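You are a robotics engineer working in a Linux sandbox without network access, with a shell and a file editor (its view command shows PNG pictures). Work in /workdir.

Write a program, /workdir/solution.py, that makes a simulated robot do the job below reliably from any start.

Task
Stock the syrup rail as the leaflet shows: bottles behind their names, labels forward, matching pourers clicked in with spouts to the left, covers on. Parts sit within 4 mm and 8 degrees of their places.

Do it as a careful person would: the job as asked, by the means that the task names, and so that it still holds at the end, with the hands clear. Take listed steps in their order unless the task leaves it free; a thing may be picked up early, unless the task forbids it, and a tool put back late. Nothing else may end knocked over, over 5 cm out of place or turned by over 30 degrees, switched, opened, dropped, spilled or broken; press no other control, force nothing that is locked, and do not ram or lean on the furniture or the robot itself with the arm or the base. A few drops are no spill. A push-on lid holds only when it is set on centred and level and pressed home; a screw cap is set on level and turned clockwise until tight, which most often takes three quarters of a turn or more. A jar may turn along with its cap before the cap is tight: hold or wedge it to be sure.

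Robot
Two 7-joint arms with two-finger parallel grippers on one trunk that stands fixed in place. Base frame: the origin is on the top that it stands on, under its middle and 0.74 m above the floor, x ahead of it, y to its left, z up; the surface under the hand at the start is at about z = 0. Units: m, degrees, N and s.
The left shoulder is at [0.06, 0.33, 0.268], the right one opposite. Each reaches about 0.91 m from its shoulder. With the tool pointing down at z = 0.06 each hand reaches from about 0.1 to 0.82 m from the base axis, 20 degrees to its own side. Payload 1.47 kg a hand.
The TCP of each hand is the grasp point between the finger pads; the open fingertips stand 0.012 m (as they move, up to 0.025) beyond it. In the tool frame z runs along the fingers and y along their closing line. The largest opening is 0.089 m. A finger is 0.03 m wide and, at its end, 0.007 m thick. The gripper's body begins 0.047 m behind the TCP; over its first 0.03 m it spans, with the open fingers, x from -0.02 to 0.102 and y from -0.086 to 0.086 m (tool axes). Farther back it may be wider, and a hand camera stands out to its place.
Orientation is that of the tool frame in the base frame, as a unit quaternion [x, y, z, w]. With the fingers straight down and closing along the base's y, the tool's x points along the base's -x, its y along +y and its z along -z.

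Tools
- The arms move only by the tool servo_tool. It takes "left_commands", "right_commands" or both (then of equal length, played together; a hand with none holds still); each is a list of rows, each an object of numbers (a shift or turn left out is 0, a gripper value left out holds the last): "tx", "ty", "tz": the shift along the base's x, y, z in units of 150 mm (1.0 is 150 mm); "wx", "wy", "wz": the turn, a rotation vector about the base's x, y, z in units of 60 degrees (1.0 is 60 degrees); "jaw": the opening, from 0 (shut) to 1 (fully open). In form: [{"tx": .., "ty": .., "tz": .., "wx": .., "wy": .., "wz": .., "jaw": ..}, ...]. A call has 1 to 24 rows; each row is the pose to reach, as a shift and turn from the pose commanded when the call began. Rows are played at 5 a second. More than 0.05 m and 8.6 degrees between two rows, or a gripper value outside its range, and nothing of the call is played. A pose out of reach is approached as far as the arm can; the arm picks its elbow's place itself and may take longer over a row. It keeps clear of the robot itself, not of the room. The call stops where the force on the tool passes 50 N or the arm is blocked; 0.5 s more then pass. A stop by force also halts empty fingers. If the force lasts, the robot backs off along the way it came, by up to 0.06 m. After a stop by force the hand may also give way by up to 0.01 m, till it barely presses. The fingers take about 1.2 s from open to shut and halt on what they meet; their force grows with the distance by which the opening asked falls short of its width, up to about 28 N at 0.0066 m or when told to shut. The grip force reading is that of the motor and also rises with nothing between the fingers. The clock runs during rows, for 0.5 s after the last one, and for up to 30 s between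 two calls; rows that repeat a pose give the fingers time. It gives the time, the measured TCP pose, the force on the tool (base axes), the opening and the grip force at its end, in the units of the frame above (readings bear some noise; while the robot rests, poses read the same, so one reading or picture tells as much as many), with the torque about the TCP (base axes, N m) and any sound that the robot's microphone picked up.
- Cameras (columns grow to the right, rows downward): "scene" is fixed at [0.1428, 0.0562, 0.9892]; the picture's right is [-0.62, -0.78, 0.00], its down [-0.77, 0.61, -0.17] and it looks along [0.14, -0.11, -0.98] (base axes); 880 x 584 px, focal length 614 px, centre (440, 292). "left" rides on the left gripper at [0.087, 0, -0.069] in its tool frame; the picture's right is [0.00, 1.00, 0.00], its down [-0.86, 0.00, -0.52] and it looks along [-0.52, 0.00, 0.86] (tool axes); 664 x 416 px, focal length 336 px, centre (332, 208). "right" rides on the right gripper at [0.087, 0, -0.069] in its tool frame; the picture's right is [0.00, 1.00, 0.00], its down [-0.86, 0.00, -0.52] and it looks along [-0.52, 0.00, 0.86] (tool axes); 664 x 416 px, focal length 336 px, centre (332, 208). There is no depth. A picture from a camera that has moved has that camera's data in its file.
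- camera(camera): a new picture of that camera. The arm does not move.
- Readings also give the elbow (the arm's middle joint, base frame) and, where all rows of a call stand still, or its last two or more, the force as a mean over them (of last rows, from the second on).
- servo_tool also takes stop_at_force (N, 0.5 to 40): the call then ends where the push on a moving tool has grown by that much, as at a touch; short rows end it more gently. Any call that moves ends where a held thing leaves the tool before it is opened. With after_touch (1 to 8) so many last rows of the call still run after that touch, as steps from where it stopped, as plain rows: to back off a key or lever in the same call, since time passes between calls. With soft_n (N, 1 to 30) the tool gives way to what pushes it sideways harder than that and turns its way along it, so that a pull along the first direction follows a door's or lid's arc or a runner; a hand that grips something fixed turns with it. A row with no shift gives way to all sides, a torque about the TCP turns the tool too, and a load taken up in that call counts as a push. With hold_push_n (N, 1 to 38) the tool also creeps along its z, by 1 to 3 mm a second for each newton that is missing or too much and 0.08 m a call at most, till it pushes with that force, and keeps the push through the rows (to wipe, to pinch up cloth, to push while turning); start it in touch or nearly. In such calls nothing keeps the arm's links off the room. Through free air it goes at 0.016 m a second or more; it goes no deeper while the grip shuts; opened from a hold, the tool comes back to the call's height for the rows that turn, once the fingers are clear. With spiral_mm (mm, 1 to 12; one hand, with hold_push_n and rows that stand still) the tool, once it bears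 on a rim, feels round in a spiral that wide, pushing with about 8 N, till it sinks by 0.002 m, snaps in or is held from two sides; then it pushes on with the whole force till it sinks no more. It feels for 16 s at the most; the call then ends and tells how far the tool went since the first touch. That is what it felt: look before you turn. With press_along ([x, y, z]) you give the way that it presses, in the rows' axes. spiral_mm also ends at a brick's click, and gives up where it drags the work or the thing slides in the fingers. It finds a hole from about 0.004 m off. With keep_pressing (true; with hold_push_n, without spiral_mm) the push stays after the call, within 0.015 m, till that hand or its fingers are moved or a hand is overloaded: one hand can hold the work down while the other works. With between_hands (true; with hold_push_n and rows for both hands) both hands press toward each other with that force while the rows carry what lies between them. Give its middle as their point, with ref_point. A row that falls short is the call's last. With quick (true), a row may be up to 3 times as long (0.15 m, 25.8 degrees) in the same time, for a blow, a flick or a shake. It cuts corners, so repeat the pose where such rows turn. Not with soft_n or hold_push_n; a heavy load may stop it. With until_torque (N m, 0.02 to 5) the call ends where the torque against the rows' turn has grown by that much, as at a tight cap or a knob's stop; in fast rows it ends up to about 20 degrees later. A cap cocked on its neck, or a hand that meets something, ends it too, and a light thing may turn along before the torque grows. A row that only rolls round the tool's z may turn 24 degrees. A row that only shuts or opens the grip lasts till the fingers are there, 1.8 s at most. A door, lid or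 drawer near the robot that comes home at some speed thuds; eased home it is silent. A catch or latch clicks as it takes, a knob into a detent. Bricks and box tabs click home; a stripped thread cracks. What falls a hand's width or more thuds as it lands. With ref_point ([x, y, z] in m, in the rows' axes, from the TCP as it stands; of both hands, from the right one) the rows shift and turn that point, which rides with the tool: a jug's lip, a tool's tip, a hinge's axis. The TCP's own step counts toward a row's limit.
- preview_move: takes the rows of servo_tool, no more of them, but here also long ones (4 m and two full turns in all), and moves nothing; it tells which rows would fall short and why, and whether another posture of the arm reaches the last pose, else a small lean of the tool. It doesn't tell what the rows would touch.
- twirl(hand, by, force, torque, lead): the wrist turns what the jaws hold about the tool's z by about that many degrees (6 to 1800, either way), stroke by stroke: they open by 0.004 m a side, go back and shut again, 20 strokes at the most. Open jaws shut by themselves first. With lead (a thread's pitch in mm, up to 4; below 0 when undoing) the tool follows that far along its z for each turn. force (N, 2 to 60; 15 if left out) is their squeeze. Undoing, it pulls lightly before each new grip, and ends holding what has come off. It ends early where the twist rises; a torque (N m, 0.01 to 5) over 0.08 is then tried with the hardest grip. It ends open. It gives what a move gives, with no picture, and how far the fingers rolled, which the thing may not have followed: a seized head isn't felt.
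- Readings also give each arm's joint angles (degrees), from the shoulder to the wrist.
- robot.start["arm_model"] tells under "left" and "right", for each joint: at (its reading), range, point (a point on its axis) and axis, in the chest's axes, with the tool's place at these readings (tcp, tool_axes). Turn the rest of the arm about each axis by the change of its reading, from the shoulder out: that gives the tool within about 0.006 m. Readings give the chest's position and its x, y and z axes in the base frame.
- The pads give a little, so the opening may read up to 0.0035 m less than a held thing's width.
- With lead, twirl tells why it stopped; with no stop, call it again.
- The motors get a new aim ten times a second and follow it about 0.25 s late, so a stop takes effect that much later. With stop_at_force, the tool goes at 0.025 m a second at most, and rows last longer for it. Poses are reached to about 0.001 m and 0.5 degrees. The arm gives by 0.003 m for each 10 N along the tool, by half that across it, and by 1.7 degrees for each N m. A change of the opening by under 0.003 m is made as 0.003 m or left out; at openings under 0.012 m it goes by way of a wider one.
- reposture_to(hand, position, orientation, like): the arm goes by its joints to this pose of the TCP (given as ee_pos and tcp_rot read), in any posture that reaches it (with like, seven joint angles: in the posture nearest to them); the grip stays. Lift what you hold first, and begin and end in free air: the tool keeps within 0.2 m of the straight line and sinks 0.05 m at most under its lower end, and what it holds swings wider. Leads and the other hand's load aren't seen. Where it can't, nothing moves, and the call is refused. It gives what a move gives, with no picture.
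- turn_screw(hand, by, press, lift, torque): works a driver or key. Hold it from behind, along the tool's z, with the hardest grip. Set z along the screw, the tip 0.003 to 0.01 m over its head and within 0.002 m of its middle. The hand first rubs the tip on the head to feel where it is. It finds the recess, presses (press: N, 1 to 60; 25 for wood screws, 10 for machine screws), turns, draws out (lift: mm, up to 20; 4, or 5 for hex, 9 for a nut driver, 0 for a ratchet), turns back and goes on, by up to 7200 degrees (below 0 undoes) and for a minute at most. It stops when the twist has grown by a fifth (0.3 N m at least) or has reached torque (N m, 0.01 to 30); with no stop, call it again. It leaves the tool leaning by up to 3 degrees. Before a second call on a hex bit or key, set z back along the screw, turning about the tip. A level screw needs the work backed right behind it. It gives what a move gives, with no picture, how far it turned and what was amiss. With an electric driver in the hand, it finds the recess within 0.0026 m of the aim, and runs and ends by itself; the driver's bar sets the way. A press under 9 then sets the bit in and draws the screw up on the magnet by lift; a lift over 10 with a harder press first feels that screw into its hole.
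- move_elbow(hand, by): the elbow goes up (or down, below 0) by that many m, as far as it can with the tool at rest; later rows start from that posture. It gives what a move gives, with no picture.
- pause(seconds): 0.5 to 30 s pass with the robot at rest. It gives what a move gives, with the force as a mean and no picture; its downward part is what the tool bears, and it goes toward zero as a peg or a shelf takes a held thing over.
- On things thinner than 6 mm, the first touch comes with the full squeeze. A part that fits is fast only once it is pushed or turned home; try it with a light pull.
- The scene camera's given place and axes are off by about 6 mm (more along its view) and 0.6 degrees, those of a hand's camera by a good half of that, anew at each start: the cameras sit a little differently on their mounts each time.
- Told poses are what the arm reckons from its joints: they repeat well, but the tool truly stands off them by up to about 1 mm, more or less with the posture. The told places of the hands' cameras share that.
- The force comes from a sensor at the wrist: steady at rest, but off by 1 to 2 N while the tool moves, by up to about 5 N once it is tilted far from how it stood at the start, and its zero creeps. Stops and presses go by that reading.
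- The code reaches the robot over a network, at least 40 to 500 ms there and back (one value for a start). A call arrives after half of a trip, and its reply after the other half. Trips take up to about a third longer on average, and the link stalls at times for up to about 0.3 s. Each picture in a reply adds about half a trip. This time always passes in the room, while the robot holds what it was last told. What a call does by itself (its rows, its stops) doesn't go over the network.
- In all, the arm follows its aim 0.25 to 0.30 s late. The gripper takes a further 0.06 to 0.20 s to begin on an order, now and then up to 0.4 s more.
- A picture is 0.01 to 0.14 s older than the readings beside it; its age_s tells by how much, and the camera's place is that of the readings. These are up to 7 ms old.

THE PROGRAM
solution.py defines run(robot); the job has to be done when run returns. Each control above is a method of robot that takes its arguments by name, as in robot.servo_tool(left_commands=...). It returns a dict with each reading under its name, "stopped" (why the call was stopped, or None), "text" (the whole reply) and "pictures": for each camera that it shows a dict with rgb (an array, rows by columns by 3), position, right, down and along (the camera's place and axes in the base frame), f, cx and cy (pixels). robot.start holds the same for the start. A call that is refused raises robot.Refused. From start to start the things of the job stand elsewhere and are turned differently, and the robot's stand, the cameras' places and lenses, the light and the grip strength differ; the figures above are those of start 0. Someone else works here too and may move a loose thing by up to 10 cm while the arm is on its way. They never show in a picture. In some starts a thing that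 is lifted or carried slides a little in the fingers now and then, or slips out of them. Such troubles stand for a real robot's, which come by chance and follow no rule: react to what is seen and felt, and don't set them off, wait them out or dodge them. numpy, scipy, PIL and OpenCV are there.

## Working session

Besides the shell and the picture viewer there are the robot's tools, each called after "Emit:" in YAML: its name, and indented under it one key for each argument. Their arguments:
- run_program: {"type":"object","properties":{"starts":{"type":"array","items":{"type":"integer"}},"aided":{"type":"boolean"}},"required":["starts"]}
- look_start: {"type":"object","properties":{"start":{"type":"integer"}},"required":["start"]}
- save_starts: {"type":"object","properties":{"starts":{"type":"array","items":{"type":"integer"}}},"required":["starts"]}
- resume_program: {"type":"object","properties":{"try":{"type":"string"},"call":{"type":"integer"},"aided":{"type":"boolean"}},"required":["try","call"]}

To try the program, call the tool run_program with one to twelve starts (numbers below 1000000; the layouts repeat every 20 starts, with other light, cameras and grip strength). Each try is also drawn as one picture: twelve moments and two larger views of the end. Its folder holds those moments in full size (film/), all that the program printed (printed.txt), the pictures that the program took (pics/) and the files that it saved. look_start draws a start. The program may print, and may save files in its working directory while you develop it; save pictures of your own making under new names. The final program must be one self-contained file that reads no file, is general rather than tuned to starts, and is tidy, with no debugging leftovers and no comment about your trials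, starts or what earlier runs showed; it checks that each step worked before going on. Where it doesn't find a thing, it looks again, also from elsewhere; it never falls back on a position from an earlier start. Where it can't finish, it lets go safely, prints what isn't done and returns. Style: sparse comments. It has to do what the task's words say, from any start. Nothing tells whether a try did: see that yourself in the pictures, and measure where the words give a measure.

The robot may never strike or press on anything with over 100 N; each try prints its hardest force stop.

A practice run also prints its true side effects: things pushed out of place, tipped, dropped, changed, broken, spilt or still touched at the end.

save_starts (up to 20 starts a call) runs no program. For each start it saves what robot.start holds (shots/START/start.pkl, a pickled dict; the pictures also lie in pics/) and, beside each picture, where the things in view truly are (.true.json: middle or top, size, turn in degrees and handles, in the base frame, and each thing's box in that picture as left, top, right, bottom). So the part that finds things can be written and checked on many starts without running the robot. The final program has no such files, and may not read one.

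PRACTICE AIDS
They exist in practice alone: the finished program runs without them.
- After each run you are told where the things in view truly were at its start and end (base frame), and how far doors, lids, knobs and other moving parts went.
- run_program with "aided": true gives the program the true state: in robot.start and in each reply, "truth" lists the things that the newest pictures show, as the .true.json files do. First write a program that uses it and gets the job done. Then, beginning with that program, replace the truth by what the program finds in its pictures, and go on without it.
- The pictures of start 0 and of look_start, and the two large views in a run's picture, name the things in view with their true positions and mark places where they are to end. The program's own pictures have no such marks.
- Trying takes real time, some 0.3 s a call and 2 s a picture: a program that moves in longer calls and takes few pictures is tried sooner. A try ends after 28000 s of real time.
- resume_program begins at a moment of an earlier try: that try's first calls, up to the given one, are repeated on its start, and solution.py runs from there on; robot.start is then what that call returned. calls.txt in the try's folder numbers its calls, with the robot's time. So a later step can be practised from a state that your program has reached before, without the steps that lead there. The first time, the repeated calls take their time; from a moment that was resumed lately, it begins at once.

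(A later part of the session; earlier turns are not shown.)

```bash
cd /workdir && cat src/v1.py src/v2.py
```

```text
"""Stock the syrup rail: bottles, then pourers, then covers, all with the left hand.

Lengths are in metres, angles in degrees. A thing's place is the middle of its foot.
"""
from collections import namedtuple
from contextlib import suppress
from functools import cache
from itertools import chain, islice, product
from operator import itemgetter

import cv2
import numpy as np
from scipy.optimize import least_squares, linear_sum_assignment
from scipy.spatial.transform import Rotation

UP = np.array([0.0, 0.0, 1.0])
BOARD_TOP = 0.012
RAIL_TOP, RAIL_LENGTH, RAIL_WIDTH = 0.062, 0.2922, 0.0679
HOLE_RADIUS, HOLE_PITCH = 0.0259, 0.070

# Hue, hue tolerance and least saturation of each syrup and its pourer, in the leaflet's order.
SYRUPS = {'honey': (38, 16, 0.54), 'grenadine': (-2, 18, 0.36),
          'mint': (138, 35, 0.26), 'violet': (262, 30, 0.26)}

# rims: (radius, height, angles from and to, either side of the camera); walls: (radius, from, to);
# tint: (radius, height) of rings that show the syrup's colour; bulk: (radius, top) for clearance;
# rest, entry, seat: the foot's height when loose, when it first meets its place, and when home;
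# pinch, width: where it is gripped; least_fit: how well its outline must fit in a search.
Shape = namedtuple('Shape', 'name rims walls tint bulk rest entry seat pinch width least_fit')
BOTTLE = Shape('bottle',
               rims=[(0.0139, 0.1363, 0, 180), (0.0093, 0.1356, 0, 180), (0.025, 0.003, 0, 75)],
               walls=[(0.025, 0.008, 0.055)],
               tint=[(0.019, 0.088), (0.019, 0.078), (0.008, 0.05)],
               bulk=[(0.025, 0.1), (0.014, 0.136)],
               rest=BOARD_TOP, entry=RAIL_TOP, seat=0.020, pinch=0.127, width=0.0267, least_fit=0.4)
POURER = Shape('pourer',
               rims=[(0.0174, 0.0188, 0, 75), (0.0174, 0.0208, 75, 120), (0.0132, 0.0299, 0, 150)],
               walls=[],
               tint=[(0.015, 0.0205), (0.009, 0.03)],
               bulk=[(0.018, 0.03), (0.0125, 0.07)],
               rest=0.016, entry=0.156, seat=0.138, pinch=0.0355, width=0.0267, least_fit=0.58)
COVER = Shape('cover',
              rims=[(0.0149, 0.0517, 0, 180), (0.0151, 0.0003, 0, 90)],
              walls=[(0.015, 0.005, 0.04)],
              tint=[],
              bulk=[(0.0175, 0.054)],
              rest=BOARD_TOP, entry=0.208, seat=0.159, pinch=0.039, width=0.0325, least_fit=0.58)
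SQUEEZED_COVER = COVER._replace(walls=[], rims=[(0.0169, 0.0003, 0, 30), (0.0165, 0.0003, 30, 60),
                                                (0.0156, 0.0003, 60, 90), (0.0142, 0.0517, 60, 150)])
SEATED_COVER = COVER._replace(rims=[(0.0159, 0.0517, 30, 90), (0.015, 0.0517, 90, 180)], walls=[(0.0155, 0.015, 0.05)])


def wrap(angle):
    return (angle + 180.0) % 360.0 - 180.0


def unit(angle):
    angle = np.radians(angle)
    return np.stack([np.cos(angle), np.sin(angle), np.zeros_like(angle)], axis=-1)


def bearing(vector):
    return float(np.degrees(np.arctan2(vector[1], vector[0])))


def apart(a, b):
    return np.linalg.norm(np.asarray(a)[..., :2] - np.asarray(b)[..., :2], axis=-1)


def ramp(value, low, high):
    return np.clip((value - low) / (high - low), 0.0, 1.0)


def arc(centre, radius, angles):
    return centre + radius * unit(angles), unit(angles + 90)


def segment(a, b, count):
    shares = (np.arange(count)[:, None] + 0.5) / count
    return a + (b - a) * shares, np.tile((b - a) / np.linalg.norm(b - a), (count, 1))


def joined(curves):
    return tuple(np.vstack(part) for part in zip(*curves))


def grid(centre, reach, step, yreach=None):
    xs, ys = (np.arange(-round(r / step), round(r / step) + 1) * step for r in (reach, yreach or reach))
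    return centre + np.stack(np.meshgrid(xs, ys, [0.0], indexing='ij'), axis=-1).reshape(-1, 3)


class View:
    """A picture with its camera, whose told place is corrected by a mount error."""

    def __init__(self, picture, mount):
        u, _, v = np.linalg.svd(np.column_stack([picture['right'], picture['down'], picture['along']]))
        self.told = np.array(picture['position'], float), u @ v
        self.focal = picture['f']
        self.middle = np.array([picture['cx'], picture['cy']]) - 0.5
        self.remount(mount)

        self.image = cv2.GaussianBlur(picture['rgb'].astype(np.float32), (0, 0), 0.8)
        self.size = np.array(self.image.shape[1::-1])
        gx, gy = (cv2.Sobel(self.image, cv2.CV_32F, *order, scale=0.25) for order in ((1, 0), (0, 1)))
        xx, yy, xy = (cv2.GaussianBlur(g.sum(axis=2), (0, 0), 0.7) for g in (gx * gx, gy * gy, gx * gy))
        self.grain = max(1.5, float(np.sqrt(np.percentile(xx + yy, 25))))
        self.sharp = np.dstack([xx - yy, 2 * xy]) / (xx + yy + (2.5 * self.grain) ** 2)[..., None]
        self.soft = cv2.GaussianBlur(self.sharp, (0, 0), 1.2)

        hue, saturation, value = cv2.split(cv2.cvtColor(self.image / 255, cv2.COLOR_RGB2HSV))
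        self.tints = {syrup: (ramp(-abs(wrap(hue - middle)), -spread - 6, -spread + 6) * ramp(value, 0.06, 0.14)
                              * ramp(saturation, least - 0.07, least + 0.07)).astype(np.float32)
                      for syrup, (middle, spread, least) in SYRUPS.items()}

    def remount(self, mount):
        position, axes = self.told
        self.position = position + axes @ mount[:3]
        self.axes = axes @ Rotation.from_rotvec(mount[3:]).as_matrix()

    def pixels(self, points):
        local = (points - self.position) @ self.axes
        return self.middle + self.focal * local[..., :2] / np.maximum(local[..., 2:], 1e-3)

    def shows(self, points, border=4):
        pixels = self.pixels(points)
        return np.all((pixels > border) & (pixels < self.size - 1 - border), axis=-1)

    def sample(self, layer, pixels):
        flat = pixels.reshape(-1, 2).astype(np.float32)
        padded = np.pad(flat, ((0, -len(flat) % 1024), (0, 0))).reshape(-1, 1024, 2)
        values = cv2.remap(layer, padded, None, cv2.INTER_LINEAR)
        return values.reshape(-1, *layer.shape[2:])[:len(flat)].reshape(pixels.shape[:-1] + layer.shape[2:])

    def frame(self, points, tangents):
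        """Pixels of curve points, and the curve's normals there."""
        pixels = self.pixels(points)
        along = self.pixels(points + 1e-4 * tangents) - pixels
        return pixels, along[..., ::-1] * [-1, 1] / (np.linalg.norm(along, axis=-1, keepdims=True) + 1e-12)

    def agreement(self, points, tangents, soft=False):
        """1 where an edge runs along the curve, -1 where one crosses it, 0 where there is none."""
        pixels, normals = self.frame(points, tangents)
        field = self.sample(self.soft if soft else self.sharp, pixels)
        x, y = normals[..., 0], normals[..., 1]
        return field[..., 0] * (x * x - y * y) + field[..., 1] * 2 * x * y

    def edges(self, points, tangents, window):
        """The strongest edge within so many pixels across each curve point, its normal and weight."""
        pixels, normals = self.frame(points, tangents)
        offsets = np.arange(-window - 1, window + 1.01, 0.5)
        across = pixels[:, None] + normals[:, None] * offsets[:, None]
        along = (normals[:, ::-1] * [1, -1])[:, None]
        profile = sum(self.sample(self.image, across + k * along) for k in range(-2, 3)) / 5
        slope = 2 * np.linalg.norm(profile[:, 2:] - profile[:, :-2], axis=2)
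        best = np.argmax(slope[:, 1:-1], axis=1) + 1
        before, peak, after = (slope[np.arange(len(best)), best + k] for k in (-1, 0, 1))
        shift = offsets[best + 1] + 0.25 * (before - after) / np.minimum(before - 2 * peak + after, -1e-6)
        clear = (peak >= np.maximum(before, after)) & self.shows(points, window + 4)
        weight = clear * ramp(peak, self.grain, 4 * self.grain)
        return pixels + normals * np.where(clear, shift, 0)[:, None], normals, weight


def snap(views, curves, guess, windows, prior=0.0):
    """Adjust parameters till curves(view, parameters) lie on the edges that the views show."""
    value = guess = np.array(guess, float)
    for window in windows:
        found = [view.edges(*curves(view, value), window) for view in views]

        def misses(trial):
            parts = [prior * (trial - guess)]
            for view, (pixels, normals, weight) in zip(views, found):
                points = curves(view, trial)[0]
                parts.append(((view.pixels(points) - pixels) * normals).sum(axis=1) * weight)
            return np.concatenate(parts)

        value = least_squares(misses, value, loss='cauchy', f_scale=window / 4, x_scale=1e-3, max_nfev=20).x
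    return value


def outline(shape, view, feet, spacing=7.5):
    """Points and tangents of the edges that a shape shows to a view, for one foot or many."""
    feet = feet[..., None, :]
    toward = view.position - feet
    facing = np.degrees(np.arctan2(toward[..., 1], toward[..., 0]))
    points, tangents = [], []
    for side in (-1, 1):
        for radius, height, start, end in shape.rims:
            angles = facing + side * np.arange(start + spacing / 2, end, spacing)
            points.append(feet + height * UP + radius * unit(angles))
            tangents.append(unit(angles + 90))
        for radius, low, high in shape.walls:
            grazing = np.degrees(np.arccos(radius / np.maximum(apart(view.position, feet), radius)))
            heights = np.linspace(low, high, int(90 / spacing))[:, None]
            points.append(feet + radius * unit(facing + side * grazing) + heights * UP)
            tangents.append(np.broadcast_to(UP, points[-1].shape))
    return np.concatenate(points, axis=-2), np.concatenate(tangents, axis=-2)


def likeness(views, shape, feet, rough=False):
    """How well the shape's outline fits at each foot: 1 at best, about 0 by chance."""
    return np.mean([view.agreement(*outline(shape, view, feet, 22.5 if rough else 7.5), soft=rough).mean(axis=-1)
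                    for view in views], axis=0)


def tinted(view, rings, feet, syrup):
    """The share of a syrup's colour on rings (radius, height) round each foot."""
    points = np.vstack([height * UP + radius * unit(np.arange(0.0, 360, 45)) for radius, height in rings])
    return view.sample(view.tints[syrup], view.pixels(feet[..., None, :] + points)).mean(axis=-1)


def peaks(places, scores, count, spacing):
    found, scores = [], scores.copy()
    while len(found) < count and scores.max() > 0:
        found.append(places[np.argmax(scores)])
        scores[apart(places, found[-1]) < spacing] = 0
    return found


def locate(views, shape, near, reach, depths=(0.0,), free_height=True):
    """The shape's foot within reach of a guess, and how well it fits there."""
    feet = np.vstack([grid(near + depth * UP, reach, 0.0014) for depth in depths])
    rough = likeness(views, shape, feet, rough=True)
    feet = np.vstack([grid(foot, 0.0012, 0.0006) for foot in feet[np.argsort(-rough)[:8]]])
    foot = feet[np.argmax(likeness(views, shape, feet))]
    foot = snap(views, lambda view, at: outline(shape, view, at), foot, (2.5, 1.5),
                prior=np.array([1, 1, 300 if free_height else 3e4]))
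    return foot, float(likeness(views, shape, foot))


def locate_held(view, shape, pads, heading):
    """The foot of a thing in the fingers, which may have slid down them, and how well it fits."""
    model = SQUEEZED_COVER if shape is COVER else shape
    fits = {slide: locate([view], model, pads - (shape.pinch + slide) * UP, 0.003, free_height=False)
            for slide in np.arange(0, 0.021, 0.004)}
    slide = max(fits, key=lambda slide: fits[slide][1] - 4 * slide)
    foot, fit = fits[slide]
    # One view leaves the depth vague, so go along the ray to where the thing is under the pads.
    ray = foot + 0.7 * shape.pinch * UP - view.position
    off = (foot - pads) @ unit(heading)
    return foot - ray * min((off - np.clip(off, 0, 0.001)) / (ray @ unit(heading)), -slide / ray[2]), fit


def search(view, shape, middle, syrup=None):
    """The likeliest places of a loose thing round a middle, as (fit, foot), the best first."""
    feet = grid(np.r_[middle[:2], shape.rest], 0.3, 0.003, 0.45)
    feet = feet[view.shows(feet + shape.bulk[0][1] * UP, 8)]
    if not len(feet):
        return []
    if syrup is None:
        scores = np.concatenate([likeness([view], shape, part, rough=True)
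                                 for part in np.array_split(feet, len(feet) // 4000 + 1)])
        guesses, reach = peaks(feet, scores, 8, 0.022), 0.003
    else:
        halo = [(shape.bulk[0][0] + 0.012, shape.tint[0][1])]
        scores = tinted(view, shape.tint, feet, syrup) - 0.6 * tinted(view, halo, feet, syrup) - 0.3
        guesses, reach = peaks(feet, scores, 5, 0.022), 0.014
    found = []
    for guess in guesses:
        foot, fit = locate([view], shape, guess, reach, free_height=False)
        if syrup is None or tinted(view, shape.tint, foot, syrup) > 0.35:
            found.append((fit, foot))
    found.sort(key=lambda entry: -entry[0])
    return [entry for i, entry in enumerate(found) if all(apart(entry[1], f[1]) > 0.025 for f in found[:i])]


class Rail:
    """The rail's top: its middle, and the bearing from its front toward its back."""

    def __init__(self, x, y, turn):
        self.middle, self.turn = np.array([x, y, RAIL_TOP]), turn
        self.back, self.left = unit(turn), unit(turn + 90)

    def at(self, back, left):
        return self.middle + back * self.back + left * self.left

    def hole(self, slot):
        """The top of a hole; slots count from the left."""
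        return self.at(0, (1.5 - slot) * HOLE_PITCH)

    def ground(self, points):
        """The height of the board, or of the table beside it, under points."""
        local = (points - self.at(-0.045, 0)) @ np.column_stack([self.back, self.left])
        return BOARD_TOP * np.all(abs(local) < [0.166, 0.296], axis=-1)

    def curves(self, slots=range(4), spacing=7.5):
        corners = [self.at(a * RAIL_WIDTH / 2, b * RAIL_LENGTH / 2)
                   for a, b in ((-1, -1), (1, -1), (1, 1), (-1, 1), (-1, -1))]
        sides = [segment(a, b, int(apart(a, b) * 1300 / spacing)) for a, b in zip(corners, corners[1:])]
        return joined(sides + [arc(self.hole(slot), HOLE_RADIUS, np.arange(0, 360, spacing)) for slot in slots])

    def fit(self, view, slots=range(4)):
        points, tangents = self.curves(slots)
        return float(view.agreement(points, tangents).sum() / max(view.shows(points).sum(), 40))

    def names(self, view):
        """The slot of each syrup by the colours of the name plates, or None if they are not clear."""
        plate = (np.linspace(-0.018, 0.018, 9)[:, None, None] * self.left
                 + np.linspace(-0.018, -0.008, 4)[:, None] * UP - RAIL_WIDTH / 2 * self.back)
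        shares = np.array([[view.sample(view.tints[syrup], view.pixels(self.hole(slot) + plate)).mean()
                            for slot in range(4)] for syrup in SYRUPS])
        rows, slots = linear_sum_assignment(shares, maximize=True)
        return dict(zip(SYRUPS, slots)) if np.sort(shares[rows, slots])[1] > 0.3 else None


def find_rail(view):
    """The likeliest rail in a view, and how well it fits."""
    step = 0.002
    xs, ys = np.arange(0.05, 0.7, step), np.arange(-0.55, 0.45, step)
    plane = np.stack(np.meshgrid(xs, ys, [RAIL_TOP], indexing='ij'), axis=-1)[:, :, 0]
    straight, diagonal = (view.agreement(plane, unit(angle), soft=True).astype(np.float32) for angle in (0.0, 45.0))
    best = (-np.inf,)
    for turn in np.arange(-40, 40.1, 2):
        points, tangents = Rail(0, 0, turn).curves()
        rows, columns = (np.round(points[:, :2] / step).astype(int) + 80).T
        doubled = 2 * np.arctan2(tangents[:, 1], tangents[:, 0])
        scores = 0
        for layer, weights in ((straight, np.cos(doubled)), (diagonal, np.sin(doubled))):
            kernel = np.zeros((161, 161), np.float32)
            np.add.at(kernel, (rows, columns), weights)
            scores = scores + cv2.filter2D(layer, -1, kernel, borderType=cv2.BORDER_CONSTANT)
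        i, j = np.unravel_index(np.argmax(scores), scores.shape)
        best = max(best, (scores[i, j], xs[i], ys[j], turn))
    rail = refit_rail([view], Rail(*best[1:]), range(4), (5, 3, 2))
    return rail, rail.fit(view)


def refit_rail(views, rail, slots, windows):
    def placed(value):
        return Rail(value[0], value[1], np.degrees(value[2]))

    guess = [*rail.middle[:2], np.radians(rail.turn)]
    return placed(snap(views, lambda view, value: placed(value).curves(slots), guess, windows, prior=1.0))


def calibrate(views, rail):
    """The camera's mount error and the rail's place, from views of the empty rail."""
    def curves(view, value):
        view.remount(value[:6])
        return Rail(value[6], value[7], np.degrees(value[8])).curves()

    guess = [0] * 6 + [*rail.middle[:2], np.radians(rail.turn)]
    value = snap(views, curves, guess, (14, 10, 6, 4, 2, 2), prior=10.0)
    for view in views:
        view.remount(value[:6])
    return value[:6], Rail(value[6], value[7], np.degrees(value[8]))


def spout_outline(view, foot, angles):
    """Edges of a pourer's bent tube, its tip and its vent pin, for one spout bearing or many."""
    out = unit(np.asarray(angles, float))[..., None, :]
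    bend, tip = foot + 0.0515 * UP, foot + 0.0683 * UP + 0.0094 * out
    along = (tip - bend) / np.linalg.norm(tip - bend, axis=-1, keepdims=True)
    shares = np.linspace(0.2, 0.95, 12)[:, None]
    spine = bend + (tip - bend) * shares
    across = np.cross(along, view.position - spine)
    across *= (0.003 - 0.0007 * shares) / np.linalg.norm(across, axis=-1, keepdims=True)
    ring = np.arange(0.0, 360, 30)
    curves = [(spine + across, along), (spine - across, along),
              arc(tip, 0.0022, ring), arc(foot + 0.0376 * UP - 0.0079 * out, 0.0012, ring)]
    return tuple(np.concatenate([np.broadcast_to(curve[k], spine.shape) for curve in curves], axis=-2) for k in (0, 1))


def spout_bearing(views, foot):
    """Where a pourer's spout points."""
    angles = np.arange(-180, 180, 2.0)
    scores = np.mean([view.agreement(*spout_outline(view, foot, angles)).mean(axis=-1) for view in views], axis=0)

    def curves(view, value):
        return joined([outline(POURER, view, value[:3], 15), spout_outline(view, value[:3], value[3] * 6000)])

    guess = [*foot, angles[np.argmax(scores)] / 6000]
    value = snap(views, curves, guess, (2, 1.5, 1.5), prior=np.array([500, 500, 3000, 1]))
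    return float(wrap(value[3] * 6000))


def label_bearing(views, foot):
    """Where a bottle's label faces, and how many of its two ends were seen.

    The label is a pale field in a strongly coloured frame.
    """
    step, half = 0.5, 59.0
    angles = np.arange(0, 360, step)
    heights = np.r_[0.0512, np.linspace(0.0565, 0.0715, 9), 0.0772]
    points = foot + 0.0252 * unit(angles) + heights[:, None, None] * UP

    def rolled(values, by):
        return np.roll(values, -round(by / step), axis=-1)

    def contrast(a, b):
        return (a - b) / (a + b + 10)

    field, ends, slopes = np.zeros(len(angles)), np.zeros((2, len(angles))), np.zeros(len(angles))
    for view in views:
        facing = abs(wrap(angles - bearing(view.position - foot)))
        weight = ramp(-facing, -62, -42) * view.shows(points).all(axis=0)
        pale = view.sample(view.image, view.pixels(points)).min(axis=-1)
        inner = np.percentile(pale[1:-1], 75, axis=0)
        framed = ramp(contrast(inner, np.maximum(pale[0], pale[-1])), 0.08, 0.22)
        field += weight * (framed - 0.4)
        band = pale[1:-1].mean(axis=0)
        for k, side in enumerate((-1, 1)):
            inside, border = rolled(band, -side * 3), rolled(band, side * 2.5)
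            ending = rolled(framed, -side * 6) * (1 - rolled(framed, side * 6))
            ends[k] += rolled(weight * ending * ramp(contrast(inside, border), 0.05, 0.25), side * half)
            slopes += rolled(weight * contrast(rolled(band, -side), rolled(band, side)), side * half)
    covered = sum(rolled(field, by) for by in np.arange(-half, half, step)) * step
    best = np.argmax(covered + 15 * ends.sum(axis=0))
    near = (best + np.arange(-10, 11)) % len(angles)
    seen = int((ends[:, near].max(axis=1) > 0.4).sum())
    if seen:
        return float(wrap(angles[near[np.argmax(slopes[near])]])), seen
    likely = np.exp((covered - covered.max()) / 4)
    return bearing(likely @ unit(angles)), 0
```

```bash
cd /workdir && cat src/v3.py src/m1.py
```

```text
# A shape that has fallen over. profile: (radius, height) corners of its turned outline; hub: the height on it
# where it is gripped; girth: its thickness there; tilts: the angles from upright at which it comes to rest;
# slack: a tilt from which it rights itself; skews: the angles from its axis at which the hand can grip it;
# crest: how far above the hub the pads take it end-on.
Fallen = namedtuple('Fallen', 'profile hub girth tilts slack skews crest least_fit')
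SKEWS = [0, -15, 15, -30, 30, -45, 45, 75, 90, 105]
FALLEN = {
    'bottle': Fallen(profile=[(0.0244, 0.003), (0.0244, 0.082), (0.017, 0.098), (0.0118, 0.108), (0.0122, 0.136)],
                     hub=0.058, girth=0.05, tilts=[90], slack=5, skews=SKEWS[:3], crest=0, least_fit=0.24),
    'pourer': Fallen(profile=[(0.0075, 0), (0.0085, 0.003), (0.0085, 0.0188), (0.0174, 0.0188), (0.0174, 0.0208),
                              (0.0132, 0.0208), (0.0132, 0.0299), (0.003, 0.0299), (0.003, 0.0515)],
                     hub=0.02, girth=0.034, tilts=[60, 98, 116], slack=0, skews=SKEWS, crest=0.014, least_fit=0.33),
    'cover': Fallen(profile=[(0.017, 0), (0.0158, 0.0495), (0.011, 0.054)],
                    hub=0.027, girth=0.034, tilts=[91], slack=10, skews=SKEWS[:5] + SKEWS[7:], crest=0, least_fit=0.42)}
Lie = namedtuple('Lie', 'fit hub azimuth tilt')


def slanted(azimuth, tilt):
    return unit(float(azimuth)) * np.sin(np.radians(tilt)) + UP * np.cos(np.radians(tilt))


def contour(fallen, sight, axis, spacing):
    """Points, from the hub, and tangents of a turned shape's contour as seen from a direction."""
    sight = sight / np.linalg.norm(sight)
    across = np.cross(axis, sight)
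    sine = np.linalg.norm(across)
    across /= sine
    facing = np.cross(across, axis)
    corners = np.array(fallen.profile) - [0, fallen.hub]
    curves = []
    for radius, height in corners:
        angles = np.linspace(0, 2 * np.pi, int(6.3 * radius / spacing), endpoint=False)[:, None]
        curves.append((height * axis + radius * (np.cos(angles) * facing + np.sin(angles) * across),
                       np.cos(angles) * across - np.sin(angles) * facing))
    for side, (low, high) in product((-1, 1), zip(corners, corners[1:])):
        if high[1] - low[1] > spacing:
            ends = (height * axis + side * radius * across for radius, height in (low, high))
            curves.append(segment(*ends, int((high[1] - low[1]) / spacing)))
    points, tangents = joined(curves)

    discs = np.linspace(corners[:-1], corners[1:], 30).reshape(-1, 2)
    chords = np.sqrt(np.maximum((discs[:, 0] - 0.0005) ** 2 - (points @ across)[:, None] ** 2, 0))
    offsets = (points @ np.cross(sight, across))[:, None] - discs[:, 1] * sine
    shown = ~np.any(abs(offsets) < chords * max(abs(axis @ sight), 0.05) - 0.0003, axis=1)
    return points[shown], tangents[shown]


def best_lie(views, fallen, hubs, azimuths, tilts, rough=False):
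    """Of some hubs, azimuths and tilts, those at which a fallen shape's contour fits best."""
    lies = []
    for azimuth, tilt in product(azimuths, tilts):
        fits = 0
        for view in views:
            points, tangents = contour(fallen, view.position - hubs.mean(axis=0), slanted(azimuth, tilt),
                                       fallen.girth / (8 if rough else 20))
            fits = fits + view.agreement(hubs[:, None] + points, tangents, soft=rough).mean(axis=-1) / len(views)
        lies.append(Lie(float(fits.max()), hubs[np.argmax(fits)], azimuth, tilt))
    return max(lies, key=lambda lie: lie.fit)


def refine_lie(views, fallen, lie):
    hubs = np.vstack([grid(lie.hub + depth * UP, 0.002, 0.0007) for depth in (0, -0.002, 0.002)[:2 * len(views) - 1]])
    return best_lie(views, fallen, hubs, lie.azimuth + np.arange(-8, 9, 4), [lie.tilt])


def snap_lie(views, fallen, lie, window):
    axis = slanted(lie.azimuth, lie.tilt)
    contours = {view: contour(fallen, view.position - lie.hub, axis, fallen.girth / 20) for view in views}

    def curves(view, value):
        turn = Rotation.from_rotvec(np.cross(axis, slanted(*(lie[2:] + 3000 * value[3:]))))
        return value[:3] + turn.apply(contours[view][0]), turn.apply(contours[view][1])

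    value = snap(views, curves, [*lie.hub, 0, 0], [window], prior=10.0)
    return Lie(lie.fit, value[:3], *(lie[2:] + 3000 * value[3:]))


def closeness(view, points, tangents):
    """The share of a curve that has a like edge right on it."""
    pixels, _, weight = view.edges(points, tangents, 3)
    misses = np.linalg.norm(pixels - view.pixels(points), axis=1)
    return float(np.mean(weight * ramp(view.agreement(points, tangents), 0, 0.4) / (1 + misses ** 4)))


def settle_lie(views, fallen, lie):
    """A lie brought onto the edges that some views show, with the share of its contour that is right on them."""
    for window in (4, 3, 2):
        lie = snap_lie(views, fallen, lie, window)
    curves = [contour(fallen, view.position - lie.hub, slanted(*lie[2:]), fallen.girth / 20) for view in views]
    return lie._replace(fit=np.mean([closeness(view, lie.hub + points, tangents)
                                     for view, (points, tangents) in zip(views, curves)]))


def locate_fallen(views, fallen, near):
    """How a fallen shape lies near a guess, from close views."""
    hubs = np.vstack([grid(near + depth * UP, 0.016, 0.002) for depth in np.arange(-0.009, 0.02, 0.006)])
    lies = [best_lie(views, fallen, hubs, start + np.arange(0, 90, 10), [tilt], rough=True)
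            for start, tilt in product(range(0, 360, 90), fallen.tilts)]
    lie = max((settle_lie(views, fallen, refine_lie(views, fallen, lie)) for lie in lies), key=lambda lie: lie.fit)
    lie = max(lie, settle_lie(views, fallen, lie._replace(azimuth=lie.azimuth + 180)), key=lambda lie: lie.fit)
    return lie._replace(tilt=next((tilt for tilt in fallen.tilts if abs(tilt - lie.tilt) < 9), lie.tilt))


def coloured(view, places, syrup):
    """Whether each place shows a syrup's colour or, without one, a grey that is lighter than what is round it."""
    if syrup:
        return tinted(view, [(0.007, 0)], places, syrup) > 0.55
    inside, around = (view.sample(view.image, view.pixels(places[:, None] + radius * unit(np.arange(0.0, 360, 30))))
                      for radius in (0.009, 0.036))
    colour, ground = np.median(inside, axis=1), np.percentile(around.min(axis=2), 25, axis=1)
    return colour.min(axis=1) > np.maximum(0.68 * colour.max(axis=1), 1.1 * ground)


def hidden(point, eye, posts):
    line = np.linspace(point, eye, 60)[:, None]
    return bool(np.any((apart(line, posts) < posts[:, 2]) & (line[..., 2] < posts[:, 3])))


def search_fallen(view, fallen, middle, posts, syrup=None):
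    """The likeliest ways that a fallen shape lies round a middle."""
    lies = []
    for tile in grid(np.r_[middle[:2], (BOARD_TOP + fallen.girth) / 2], 0.3, 0.06, 0.36):
        hubs = grid(tile, 0.03, 0.003)
        hubs = hubs[view.shows(hubs, 15)]
        if len(hubs):
            hubs = hubs[coloured(view, hubs, syrup)]
        if len(hubs):
            lies.append(best_lie([view], fallen, hubs, np.arange(0, 360 if syrup else 180, 15), fallen.tilts, True))
    lies = [lie for lie in lies if not hidden(lie.hub + 0.01 * UP, view.position, posts)]
    return [refine_lie([view], fallen, lie) for lie in sorted(lies, key=lambda lie: -lie.fit)[:6]]


SHOULDER = np.array([0.06, 0.33, 0.268])
FULL_OPENING, OPENING = 0.0888, 0.046
PAD = 0.012
TWIST_LIMIT, WRIST_REACH = 152, 0.618
TRAVEL, HOVER, MARGIN = 0.27, 0.15, 0.012
HOME, HOME_JOINTS = np.array([0.3, 0.05, 0.39, -50, 0, 0]), [45, -20, 3, 108, 0, 90, 0]
LEANS, LEAST_LEAN, MOST_LEAN = np.arange(0, 45, 2), -30, 65

# A pose is x, y, z of the middle of the pads, the heading of the camera's side of the hand,
# the fingers' lean toward that side, and their sway across it.
# The camera, and spheres (x, y, z, radius) round the open hand, in tool axes from the middle of the pads:
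CAMERA = (0.087, 0, -0.081)
HAND = np.array([(0, 0, -0.105, 0.042), (0, 0, -0.15, 0.047), (0, 0, -0.2, 0.055), (0, 0, -0.26, 0.075),
                 (-0.045, 0, -0.125, 0.03), (*CAMERA, 0.023), (0.06, 0, -0.115, 0.025)]
                + [(x, side * (OPENING / 2 + y), z, radius) for side in (-1, 1) for x, y, z, radius in
                   [(0, 0.023, -0.072, 0.02), (0, 0.015, -0.04, 0.018), (-0.009, 0.006, -0.017, 0.009),
                    (0.009, 0.006, -0.017, 0.009), (-0.009, 0.003, 0.006, 0.007), (0.009, 0.003, 0.006, 0.007)]])
# Posts (x, y, radius, top) round the robot's own shoulders and camera mast.
TRUNK = [(0.06, 0.33, 0.08, 0.4), (0.06, -0.33, 0.08, 0.4), (0.02, 0.0, 0.055, 1.0)]


class Setback(Exception):
    """A step did not go as expected."""


def tool_axes(poses):
    return Rotation.from_euler('ZYX', poses[..., 3:] * [1, -1, 1] + [0, 0, 180], degrees=True).as_matrix()


def outward(position):
    return bearing(position[:2] - SHOULDER[:2])


def shifted(pose, by, turn=0.0):
    return pose + np.r_[by, turn, 0, 0]


def at_height(pose, height):
    return np.r_[pose[:2], height, pose[3:]]


def posed(position, heading, leans=LEANS):
    """The pose with the first of these leans that the wrist reaches, or None."""
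    twist = wrap(heading - outward(position))
    poses = np.array([[*position, outward(position) + twist, lean, 0] for lean in leans])
    fingers = tool_axes(poses)[:, :, 2]
    arm = position - (0.247 + PAD) * fingers - SHOULDER
    along = (arm * fingers).sum(axis=1)
    across = np.linalg.norm(np.cross(arm, fingers), axis=1) - 0.076
    reached = poses[np.hypot(along, across) <= WRIST_REACH]
    return reached[0] if len(reached) and abs(twist) <= TWIST_LIMIT else None


def raised(pose, height=TRAVEL):
    """A pose brought up to a height, or as near to it as leaning further allows."""
    heading = outward(pose) + np.clip(pose[3] - outward(pose), 1 - TWIST_LIMIT, TWIST_LIMIT - 1)
    higher = (posed(np.r_[pose[:2], z], heading, LEANS[LEANS > min(pose[4], LEANS[-1]) - 1.5])
              for z in np.arange(height, pose[2] + 0.002, -0.01))
    return next((stop for stop in higher if stop is not None), pose)


def hand_centres(poses, opening):
    spread = np.sign(HAND[:, 1:2]) * [0, (opening - OPENING) / 2, 0]
    return poses[:, None, :3] + (HAND[:, :3] + spread) @ tool_axes(poses).transpose(0, 2, 1)


def clearance(poses, posts, opening=OPENING):
    """The open hand's least distance from upright posts over some poses."""
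    centres = hand_centres(poses, opening)[:, :, None]
    aside = np.linalg.norm(centres[..., :2] - posts[:, :2], axis=-1) - posts[:, 2]
    above = centres[..., 2] - posts[:, 3]
    gaps = np.hypot(np.maximum(aside, 0), np.maximum(above, 0)) + np.minimum(np.maximum(aside, above), 0)
    return float((gaps - HAND[:, 3:]).min())


def route(start, goal, corners, radius, posts):
    """A short, clear way between posts for a round thing, by two of the corners at most; None if there is none."""
    points = np.vstack([start, goal, corners])[:, :2]
    offsets, spans = (posts[:, :2] - points[:, None])[:, None], (points - points[:, None])[:, :, None]
    lengths = np.linalg.norm(spans, axis=-1)
    shares = np.clip((offsets * spans).sum(axis=-1) / (lengths ** 2 + 1e-12), 0, 1)
    gaps = np.linalg.norm(offsets - shares[..., None] * spans, axis=-1) - posts[:, 2] - radius
    blocked = (gaps < np.minimum(gaps[0, 0] - 0.001, 0.6 * MARGIN)).any(axis=-1)
    tight = np.maximum(1.5 * MARGIN - gaps.min(axis=-1), 0)
    costs = (lengths[..., 0] + 0.02 + 8 * tight) * (lengths[..., 0] > 0) + 10 * blocked
    totals = costs[0][:, None] + costs + costs[1]
    best = np.unravel_index(np.argmin(totals), totals.shape)
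    return [points[i] for i in dict.fromkeys(best) if i > 1] + [points[1]] if totals.min() < 10 else None


def row(shift, turn):
    return dict(zip(('tx', 'ty', 'tz', 'wx', 'wy', 'wz'), map(float, [*shift / 0.15, *turn / 60])))


def park_right_arm(robot):
    """Fold the right arm up over its shoulder, out of the left one's way."""
    start, goal = np.array(robot.start['right_ee_pos']), np.array([0.52, -0.27, 0.38])
    turn = outward(start * [1, -1, 1]) - outward(goal * [1, -1, 1])
    robot.servo_tool(right_commands=[dict(row(share * (goal - start), share * turn * UP), jaw=0.25)
                                     for share in np.linspace(0.1, 1, 12)])
    robot.move_elbow(hand='right', by=0.25)

    joints, model = [95, 4, -87, 50, 0, 45, 0], robot.start['arm_model']['right']
    position, axes = np.array(model['tcp']), Rotation.from_matrix(np.transpose(model['tool_axes']))
    for angle, at, point, axis in reversed(list(zip(joints, model['at'], model['point'], model['axis']))):
        swing = Rotation.from_rotvec(np.array(axis) * (angle - at), degrees=True)
        position, axes = point + swing.apply(position - point), swing * axes
    reply = robot.reposture_to(hand='right', position=(position + SHOULDER[2] * UP).tolist(),
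                               orientation=axes.as_quat().tolist(), like=joints)
    if reply['right_ee_pos'][2] < 0.7:
        raise Setback('the right arm did not get out of the way')


class Arm:
    """The left arm; pose is what it was last told, position where the pads are."""

    def __init__(self, robot):
        self.robot = robot
        self.read(robot.start, resync=True)

    def read(self, reply, resync=False):
        axes = Rotation.from_quat(reply['left_tcp_rot'])
        self.position = reply['left_ee_pos'] + axes.apply(PAD * UP)
        self.width, self.push = reply['left_grip_width'], reply['left_force'][2]
        self.joints = reply['left_joint angles']
        if resync or reply['stopped'] or 'out of reach' in reply['text']:
            heading, pitch, roll = axes.as_euler('ZYX', degrees=True)
            near = outward(self.position) + self.joints[4] + self.joints[6]
            self.pose = np.r_[self.position, near + wrap(heading - near), -pitch, wrap(roll - 180)]
        return reply

    def rows(self, poses):
        poses = np.vstack([self.pose, poses])
        axes = tool_axes(poses)
        tcps = poses[:, :3] - PAD * axes[:, :, 2]
        turns = Rotation.from_matrix(axes @ axes[0].T).as_rotvec(degrees=True)
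        for before, turn in zip(turns, turns[1:]):
            if np.linalg.norm(turn - before) > 180:
                turn *= 1 - 360 / np.linalg.norm(turn)
        return [row(tcp - tcps[0], turn) for tcp, turn in zip(tcps[1:], turns[1:])]

    def reaches(self, stops):
        stops = [self.pose] + stops
        poses = [np.linspace(a, b, 24 // (len(stops) - 1) + 1)[1:] for a, b in zip(stops, stops[1:])]
        return 'every row is in reach' in self.robot.preview_move(left_commands=self.rows(np.vstack(poses)))['text']

    def play(self, poses, **options):
        reply = self.robot.servo_tool(left_commands=self.rows(poses), **options)
        self.pose = poses[-1]
        return self.read(reply)

    def move(self, pose, step=0.04):
        change = pose - self.pose
        count = int(np.ceil(max(np.linalg.norm(change[:3]) / step, abs(change[3:]).sum() / 8) - 0.02))
        if not count:
            return
        shares = np.r_[0.4, 1:count, count - 0.4, count] / count if count > 2 else np.arange(1, count + 1) / count
        for poses in np.array_split(self.pose + shares[:, None] * change, len(shares) // 23 + 1):
            reply = self.play(poses)
            short = np.linalg.norm(self.position - poses[-1, :3]) > 0.004 or abs(self.pose - poses[-1]).max() > 3
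            if reply['stopped'] or short:
                self.read(reply, resync=True)
                raise Setback(reply['stopped'] or 'the arm fell short')

    def withdraw(self):
        """Rise, and go home by the joints if the forearm has rolled over."""
        with suppress(Setback):
            self.move(raised(self.pose, TRAVEL + 0.03), step=0.02)
        if abs(self.joints[4]) > 25 and self.position[2] > TRAVEL:
            axes = Rotation.from_matrix(tool_axes(HOME))
            self.read(self.robot.reposture_to(hand='left', position=(HOME[:3] - axes.apply(PAD * UP)).tolist(),
                                              orientation=axes.as_quat().tolist(), like=HOME_JOINTS), resync=True)

    def lower(self, height, force, step=0.01):
        """Go down to a height; tells whether a touch ended that early."""
        count = int(np.clip(np.ceil((self.pose[2] - height) / step), 1, 24))
        poses = np.linspace(self.pose, at_height(self.pose, height), count + 1)[1:]
        return bool(self.play(poses, stop_at_force=force)['stopped'])

    def jaws(self, opening):
        self.read(self.robot.servo_tool(left_commands=[{'jaw': opening / FULL_OPENING}]))

    def weigh(self):
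        self.read(self.robot.pause(seconds=0.5))
        return self.push

    def press(self, limit):
        """Push straight down, harder and harder; tells whether something clicked."""
        start, unloaded, clicked = self.position, self.push, False
        for _ in range(40):
            reply = self.play(shifted(self.pose, np.r_[(start - self.position)[:2], -0.002])[None])
            clicked = any(sound in str(reply.get('heard')) for sound in ('snap', 'click'))
            if clicked or reply['stopped'] or self.push - unloaded > limit or start[2] - self.position[2] > 0.01:
                break
        DEV.say('    press', _, round(self.push - unloaded, 1), (self.position - start) * 1e3, reply.get('heard'))  #DEV
        self.play(np.linspace(self.pose, np.r_[start[:2], self.position[2], self.pose[3:]], 3)[1:])
        return clicked
```

```bash
cd /workdir && sed -n 1,330p src/j1.py
```

```text
TRIES = 4
OVERVIEWS = [(0.38, -0.06, 0.39, 0), (0.34, -0.1, 0.37, -90), (0.42, 0.08, 0.39, -20), (0.26, -0.06, 0.39, 190)]
CLOSE_VIEWS = [(0.085, 0), (0.085, 0.04), (0.14, 0), (0.14, 0.05), (0.14, 0.1), (0.21, 0), (0.21, 0.07), (0.21, 0.14)]


class Thing:
    def __init__(self, shape, syrup, foot):
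        self.shape, self.syrup, self.foot = shape, syrup, foot
        self.views = []

    def posts(self):
        return [(*self.foot[:2], radius, self.foot[2] + top) for radius, top in self.shape.bulk]

    def replaces(self, other):
        if self.syrup and (self.shape, self.syrup) == (other.shape, other.syrup):
            return True
        return np.linalg.norm(self.foot - other.foot) < 0.022


class Job:
    def __init__(self, robot):
        self.robot, self.arm = robot, Arm(robot)
        self.mount, self.rail, self.slots = np.zeros(6), None, None
        self.things, self.placed, self.block = [], {}, []
        self.doubted, self.blocked, self.upset, self.last_seen = [], [], set(), None
        self.target, self.held, self.origin = None, None, None

    def look(self):
        return View(self.robot.camera(camera='left')['pictures']['left'], self.mount)

    def remember(self, thing):
        self.things = [other for other in self.things if not thing.replaces(other)] + [thing]

    def posts(self, without=None):
        posts = TRUNK + [post for thing in self.things if thing not in (without, self.held) for post in thing.posts()]
        if self.rail:
            posts += [(*self.rail.at(back, left)[:2], 0.014, RAIL_TOP)
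                      for back in (-0.021, 0.021) for left in np.linspace(-0.136, 0.136, 20)]
            # The leaflet leans back behind the rail.
            posts += [(*self.rail.at(10 + back, 0)[:2], 10, top)
                      for back, top in ((0.125, 0.05), (0.145, 0.1), (0.165, 0.17), (0.19, 0.27))]
        return np.array(posts)

    def way(self, pose, start=None, margin=MARGIN):
        """The stops on a clear way to a pose: straight, or else over everything."""
        start = self.arm.pose if start is None else start
        if clearance(np.linspace(start, pose, 24), self.posts()) > margin:
            return [pose]
        return [raised(start), raised(pose), pose]

    def travel(self, pose):
        for stop in self.way(pose):
            self.arm.move(stop)

    def was_blocked(self, pose):
        """How often the fingers met something when they went down like this."""
        return sum(apart(pose, other) < 0.012 and abs(wrap(2 * (pose[3] - other[3]))) < 50 for other in self.blocked)

    def descend(self, height):
        if self.arm.lower(height, 5) and self.arm.position[2] > height + 0.003:
            self.blocked.append(self.arm.pose)
            raise Setback('the fingers met something on the way down')

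    def choose(self, position, wish, gripped=None, depth=0.0, aside=0.0, leans=LEANS):
        """A pose at a position, headed near a wish, with room and reach for the hand down to a depth."""
        posts, options, refused = self.posts(gripped), [], []
        for turn in np.arange(-180, 180, 5):
            pose = posed(position + aside * unit(wish + turn), wish + turn, leans)
            if pose is not None and raised(pose)[2] > TRAVEL - 0.003:
                low = shifted(pose, -depth * UP)
                room = clearance(np.vstack([np.linspace(low, pose, 3), np.linspace(pose, raised(pose), 5)]), posts)
                if room > -0.003:
                    cost = abs(turn) + 2 * pose[4] + 15000 * max(MARGIN - room, 0) + 300 * self.was_blocked(pose)
                    options.append((cost, pose, low))
        for _, pose, low in sorted(options, key=itemgetter(0)):
            if all(abs(pose[3] - heading) > 14 for heading in refused):
                if self.arm.reaches(self.way(pose) + [low]):
                    DEV.say('    choose', pose, 'wish', round(wrap(wish)), 'room', round(clearance(np.linspace(low, pose, 3), posts) * 1e3), refused) if depth or refused else 0  #DEV
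                    return pose
                refused.append(pose[3])
        raise Setback('the hand has no room or reach')

    def look_from(self, position, heading):
        """A view from a position, or from as near to it as the arm gets; None if it has no way there."""
        for pull in np.arange(0, 0.35, 0.02):
            pose = posed(position - pull * unit(outward(position)), heading, [0])
            if pose is not None:
                if clearance(pose[None], self.posts()) < MARGIN or not self.arm.reaches(self.way(pose)):
                    break
                self.travel(pose)
                return self.look()
        return None

    def overviews(self):
        views = (self.look_from(np.array(pose[:3]), pose[3]) for pose in OVERVIEWS)
        return (view for view in views if view)

    def survey(self, view, shape):
        """The loose things of a shape in a view, the likeliest first."""
        found, posts = [], np.array(TRUNK + [post for thing in self.placed.values() for post in thing.posts()])
        for syrup in [s for s in SYRUPS if (shape.name, s) not in self.placed] if shape.tint else [None]:
            hits = [(fit, Thing(shape, syrup, foot)) for fit, foot in search(view, shape, self.rail.middle, syrup)
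                    if fit > shape.least_fit and not hidden(foot + 0.03 * UP, view.position, posts)
                    and all(apart(foot, place) > 0.01 for place in self.doubted)]
            found += hits[:1 if syrup else 4]
        for _, thing in found:
            self.remember(thing)
        DEV.survey(found, self)  #DEV
        return [thing for _, thing in found]

    def prepare(self):
        """Clear the right arm away, find the rail, calibrate the camera on it and read its names."""
        for heading in (self.arm.pose[3], -60):
            self.arm.move(np.array([0.4, 0.12, 0.39, heading, 0, 0]))
        self.arm.jaws(OPENING)
        park_right_arm(self.robot)
        for overview in self.overviews():
            rail, fit = find_rail(overview)
            DEV.say('rail', rail.middle, rail.turn, fit)  #DEV
            if fit > 0.6:
                break
        else:
            raise Setback('the rail was not found')
        views = [overview]
        for back, left, height, heading in ((0, 0.08, 0.28, 0), (0, -0.06, 0.28, -90), (-0.07, 0, 0.3, 190)):
            views.append(self.look_from(np.r_[rail.at(back, left)[:2], height], rail.turn + heading))
        views = [view for view in views if view]
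        self.mount, self.rail = calibrate(views, rail)
        self.last_seen = self.rail.middle
        DEV.calibrated(self, views)  #DEV
        self.slots = self.rail.names(views[-1])
        for left in (0.05, -0.05):
            if not self.slots:
                view = self.look_from(self.rail.at(-0.09, left) + 0.22 * UP, self.rail.turn + 200)
                self.slots = view and self.rail.names(view)
        if not self.slots:
            raise Setback('the names on the rail could not be read')
        for shape in (BOTTLE, POURER, COVER):
            self.survey(overview, shape)
        self.block = [(*thing.foot[:2], 0.03, 0.034) for thing in self.things if thing.shape is POURER]

    def find(self, shape, syrup):
        """Look for a loose thing round where it was last seen, then over the whole board; stand it up if it lies."""
        def wanted(things):
            return [thing for thing in things if thing.shape is shape and thing.syrup in (syrup, None)
                    and thing not in self.placed.values()]

        upset, syrup, laid = shape.name in self.upset, syrup if shape.tint else None, np.zeros(3)
        for _ in range(2 * TRIES):
            known, studied = [thing.foot for thing in wanted(self.things)] or [self.last_seen], []
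            near = np.r_[np.mean(known, axis=0)[:2], 0.31]
            nearby = (self.look_from(near + 0.03 * unit(heading), heading)
                      for heading in outward(near) + np.array([-45, 50, 135, -130]))
            for view in filter(None, chain(nearby, self.overviews())):
                found = wanted(self.survey(view, shape))
                if found and not (upset and (shape is COVER or self.crowded(found[0]))):
                    return found[0]
                suspects = chain((thing.foot + 0.02 * UP for thing in found), self.suspects(view, shape, syrup))
                lie = upset and next(filter(None, (self.study(hub, shape, syrup, studied) for hub in suspects)), None)
                if lie:
                    thing = Thing(shape, syrup, lie.hub - FALLEN[shape.name].hub * UP)
                    self.things = [other for other in self.things if not (wanted([other]) and thing.replaces(other))]
                    if lie.tilt == 0 and not self.crowded(thing):
                        self.remember(thing)
                        return thing
                    # The two ends of a lying cover look alike, but those of one that stood upside down are known.
                    if slanted(lie.azimuth, lie.tilt) @ laid < -0.8:
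                        lie = lie._replace(azimuth=lie.azimuth + 180)
                    laid = self.right(FALLEN[shape.name], lie) * (lie.tilt == 180)
                    break
            else:
                break
        self.last_seen, self.doubted = near, []
        self.things = [thing for thing in self.things if not wanted([thing])]
        self.upset.add(shape.name)
        raise Setback(f'the {shape.name} was not found standing')

    def crowded(self, thing):
        """Whether the hand can't take a standing thing from above."""
        with suppress(Setback):
            self.approach(thing, outward(thing.foot))
            return False
        return True

    def suspects(self, view, shape, syrup):
        """Places in a view where a fallen thing may lie, the likeliest first."""
        lies = search_fallen(view, FALLEN[shape.name], self.rail.middle, self.posts(), syrup)
        DEV.say('  fallen?', [(round(lie.fit, 2), lie.hub[:2]) for lie in lies if lie.fit > .3])  #DEV
        yield from (lie.hub for lie in sorted(lies, key=lambda lie: -lie.fit) if lie.fit > (0.35 if syrup else 0.5))

    def study(self, hub, shape, syrup, studied):
        """How a thing stands or lies near a place that was not studied yet; None if it is not there."""
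        if any(apart(hub, other) < 0.02 for other in studied):
            return None
        studied.append(hub)
        fallen, views = FALLEN[shape.name], self.close_views(hub)
        DEV.say('    views', len(views), hub) if len(views) < 2 else 0  #DEV
        if len(views) < 2:
            return None
        foot, fit = locate(views, shape, np.r_[hub[:2], 0], 0.02, (0, 0.006, 0.012, 0.018))
        # Upside down, a cover shows much the same outline, but seems to float.
        floating = foot[2] - self.rail.ground(foot)
        if fit < 0.58:
            lie = locate_fallen(views, fallen, hub)
        elif shape is COVER and floating > 0.0043:
            lie = Lie(fit, foot + (fallen.hub - floating) * UP, 0, 180)
        else:
            lie = Lie(fit, foot + fallen.hub * UP, 0, 0)
        DEV.lie(shape, syrup, lie, views)  #DEV
        if lie.fit > fallen.least_fit and all(coloured(view, lie.hub[None], syrup) for view in views):
            return lie
        return None

    def close_views(self, hub):
        """Two views of a place near the ground, with nothing in the way."""
        posts, views = self.posts(), []
        others = posts[apart(posts, hub) > 0.015] + [0, 0, 0.008, 0.008]
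        headings = sorted(outward(hub) + np.arange(-150, 151, 25), key=lambda heading: abs(heading - self.arm.pose[3]))
        for (distance, aside), lean, heading in product(CLOSE_VIEWS, (0, 15, 30), headings):
            pose = posed(hub - distance * slanted(heading, 180 - lean) + aside * unit(heading), heading, [lean])
            if len(views) < 2 and pose is not None and clearance(np.linspace(pose, raised(pose), 5), posts) > MARGIN:
                eye = pose[:3] + tool_axes(pose) @ CAMERA
                if (all(apart(eye, view.position) > 0.1 for view in views)
                        and not hidden(hub, eye, others) and self.arm.reaches(self.way(pose))):
                    self.travel(pose)
                    views.append(self.look())
        return views

    def bench(self):
        """The place in front of the rail with most room for the hand to swing."""
        def room(spot):
            poses = np.array([[*spot[:2], 0.035, self.rail.turn + heading, lean, 0]
                              for heading, lean in ((-70, LEAST_LEAN), (-100, LEAST_LEAN), (-80, 0), (-80, 50))])
            return min(clearance(poses, posts, 0.06), 0.025)

        posts = np.vstack([self.posts(), *self.block])
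        spots = [self.rail.at(back, left) for left in (0, 0.04, -0.04, 0.08, -0.08) for back in (-0.14, -0.12)]
        return max(spots, key=room)

    def stance(self, hub, heading, lean, opening, posts, asides=(0,)):
        """A pose that has a hub between the pads, and a cost for its lack of room; None if there is none."""
        options = []
        for aside in asides:
            pose = posed(hub - 0.006 * slanted(heading, 180 - lean) + aside * unit(float(heading)), heading, [lean])
            if pose is not None:
                centres = hand_centres(pose[None], opening)[0]
                lift = max(0.004 - (centres[:, 2] - HAND[:, 3] - self.rail.ground(centres)).min(), 0)
                pose = shifted(pose, lift * UP)
                room = clearance(np.linspace(pose, at_height(pose, HOVER), 7), posts, opening)
                cost = lean ** 2 / 40 + 8000 * (lift + abs(aside) / 2) + 15000 * max(0.007 - room, 0)
                if lift < 0.007 and room > -0.003:
                    options.append((cost + 500 * self.was_blocked(pose), pose))
        return min(options, key=itemgetter(0), default=None)

    def handlings(self, fallen, lie):
        """Ways to take a fallen thing to the bench, as (grip, rest, opening); those that raise it most come first.

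        Leaning the hand raises it. What can't be raised is laid down along the rail, where it can be.
        """
        posts, bench, options = np.vstack([self.posts(), *self.block]), self.bench(), []
        holds = product([lie.azimuth], fallen.skews) if lie.tilt % 180 else product(range(0, 180, 15), [0])
        tilts = {tilt for tilt in (0, fallen.slack, fallen.tilts[0], lie.tilt) if tilt <= lie.tilt}
        for (azimuth, skew), side, lean, tilt in product(holds, (1, -1), range(LEAST_LEAN, MOST_LEAN + 1, 5), tilts):
            end, offset, kept = lean + side * (lie.tilt - tilt), skew + 90 * (1 - side), tilt == lie.tilt
            if not LEAST_LEAN <= end <= MOST_LEAN or (skew and not kept):
                continue
            crest = fallen.crest if skew > 45 else 0
            opening = fallen.girth + 0.018 + (0 if crest else 0.022 * abs(np.sin(np.radians(skew))))
            grip = self.stance(lie.hub + crest * UP, azimuth + offset, lean, opening, posts,
                               (0, -0.006, 0.006) if skew else (0,))
            sink = (np.array(fallen.profile) - [0, fallen.hub]) @ [np.sin(np.radians(tilt)), -np.cos(np.radians(tilt))]
            hub = np.r_[bench[:2], BOARD_TOP + sink.max() + crest]
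            for turn in (0, 25, -25, 50, -50) if grip else ():
                rest = self.stance(hub, self.rail.turn - 80 + turn + offset, end, opening, posts)
                if rest:
                    cost = 1.3 * grip[0] + rest[0] + abs(skew) + abs(turn) + 3 * tilt + 150 * kept + 1e4 * crest
                    options.append((cost, grip[1], rest[1], opening))
        return [option[1:] for option in sorted(options, key=itemgetter(0))]

    def low_way(self, grip, rest):
        """The stops between two poses near the ground, as low as the room in front of the rail allows."""
        posts, start, goal = self.posts(), at_height(grip, HOVER), at_height(rest, HOVER)
        least = min(clearance(np.array([start, goal]), posts) - 0.004, 0.02)
        aisle = np.r_[self.rail.at(-0.15, (start[:3] - self.rail.middle) @ self.rail.left)[:2], start[2:]]
        upright = [np.r_[pose[:4], 10, 0] for pose in (aisle, goal)]
        for corners in ([], [aisle], upright, [aisle, *upright]):
            stops = [start, *corners, goal]
            if clearance(np.vstack([np.linspace(a, b, 16) for a, b in zip(stops, stops[1:])]), posts) > least:
                return stops
        return [start, raised(start), raised(goal), goal]

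    def right(self, fallen, lie):
        """Take a fallen thing one step toward standing; gives the way its top then points."""
        @cache
        def reached(*pose):
            return arm.reaches(self.way(at_height(pose, HOVER)) + [np.array(pose)])

        arm, options = self.arm, self.handlings(fallen, lie)
        for grip, rest, opening in islice((o for o in options if reached(*o[0]) and reached(*o[1])), 40):
            there, across = self.way(at_height(grip, HOVER)), self.low_way(grip, rest) + [shifted(rest, 0.015 * UP)]
            if arm.reaches(there + [grip] + across + [rest]):
                break
        else:
            raise Setback('the hand has no room or reach for what has fallen')
        DEV.say('  right', grip, rest, round(opening, 3), len(there), len(across))  #DEV
        self.last_seen = lie.hub
        arm.jaws(opening)
        for stop in there + [at_height(grip, 0.09)]:
            arm.move(stop)
        self.descend(grip[2])
        arm.jaws(0)
        width = arm.width
        DEV.say('    gripped', width, arm.position)  #DEV
        try:
            for stop in across:
                if arm.width < 0.001:
                    raise Setback('what has fallen is not in the fingers')
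                arm.move(stop, step=0.025)
        finally:
            self.last_seen = arm.position
            if arm.width > 0.001:
                arm.lower(rest[2] - 0.006, 5, step=0.003)
            DEV.say('    rested', arm.width, arm.position)  #DEV
            arm.jaws(max(opening, min(width + 0.016, FULL_OPENING)))
            arm.move(at_height(arm.pose, HOVER), step=0.02)
            arm.jaws(OPENING)
        arm.withdraw()
        return tool_axes(rest) @ tool_axes(grip).T @ slanted(lie.azimuth, lie.tilt)
```

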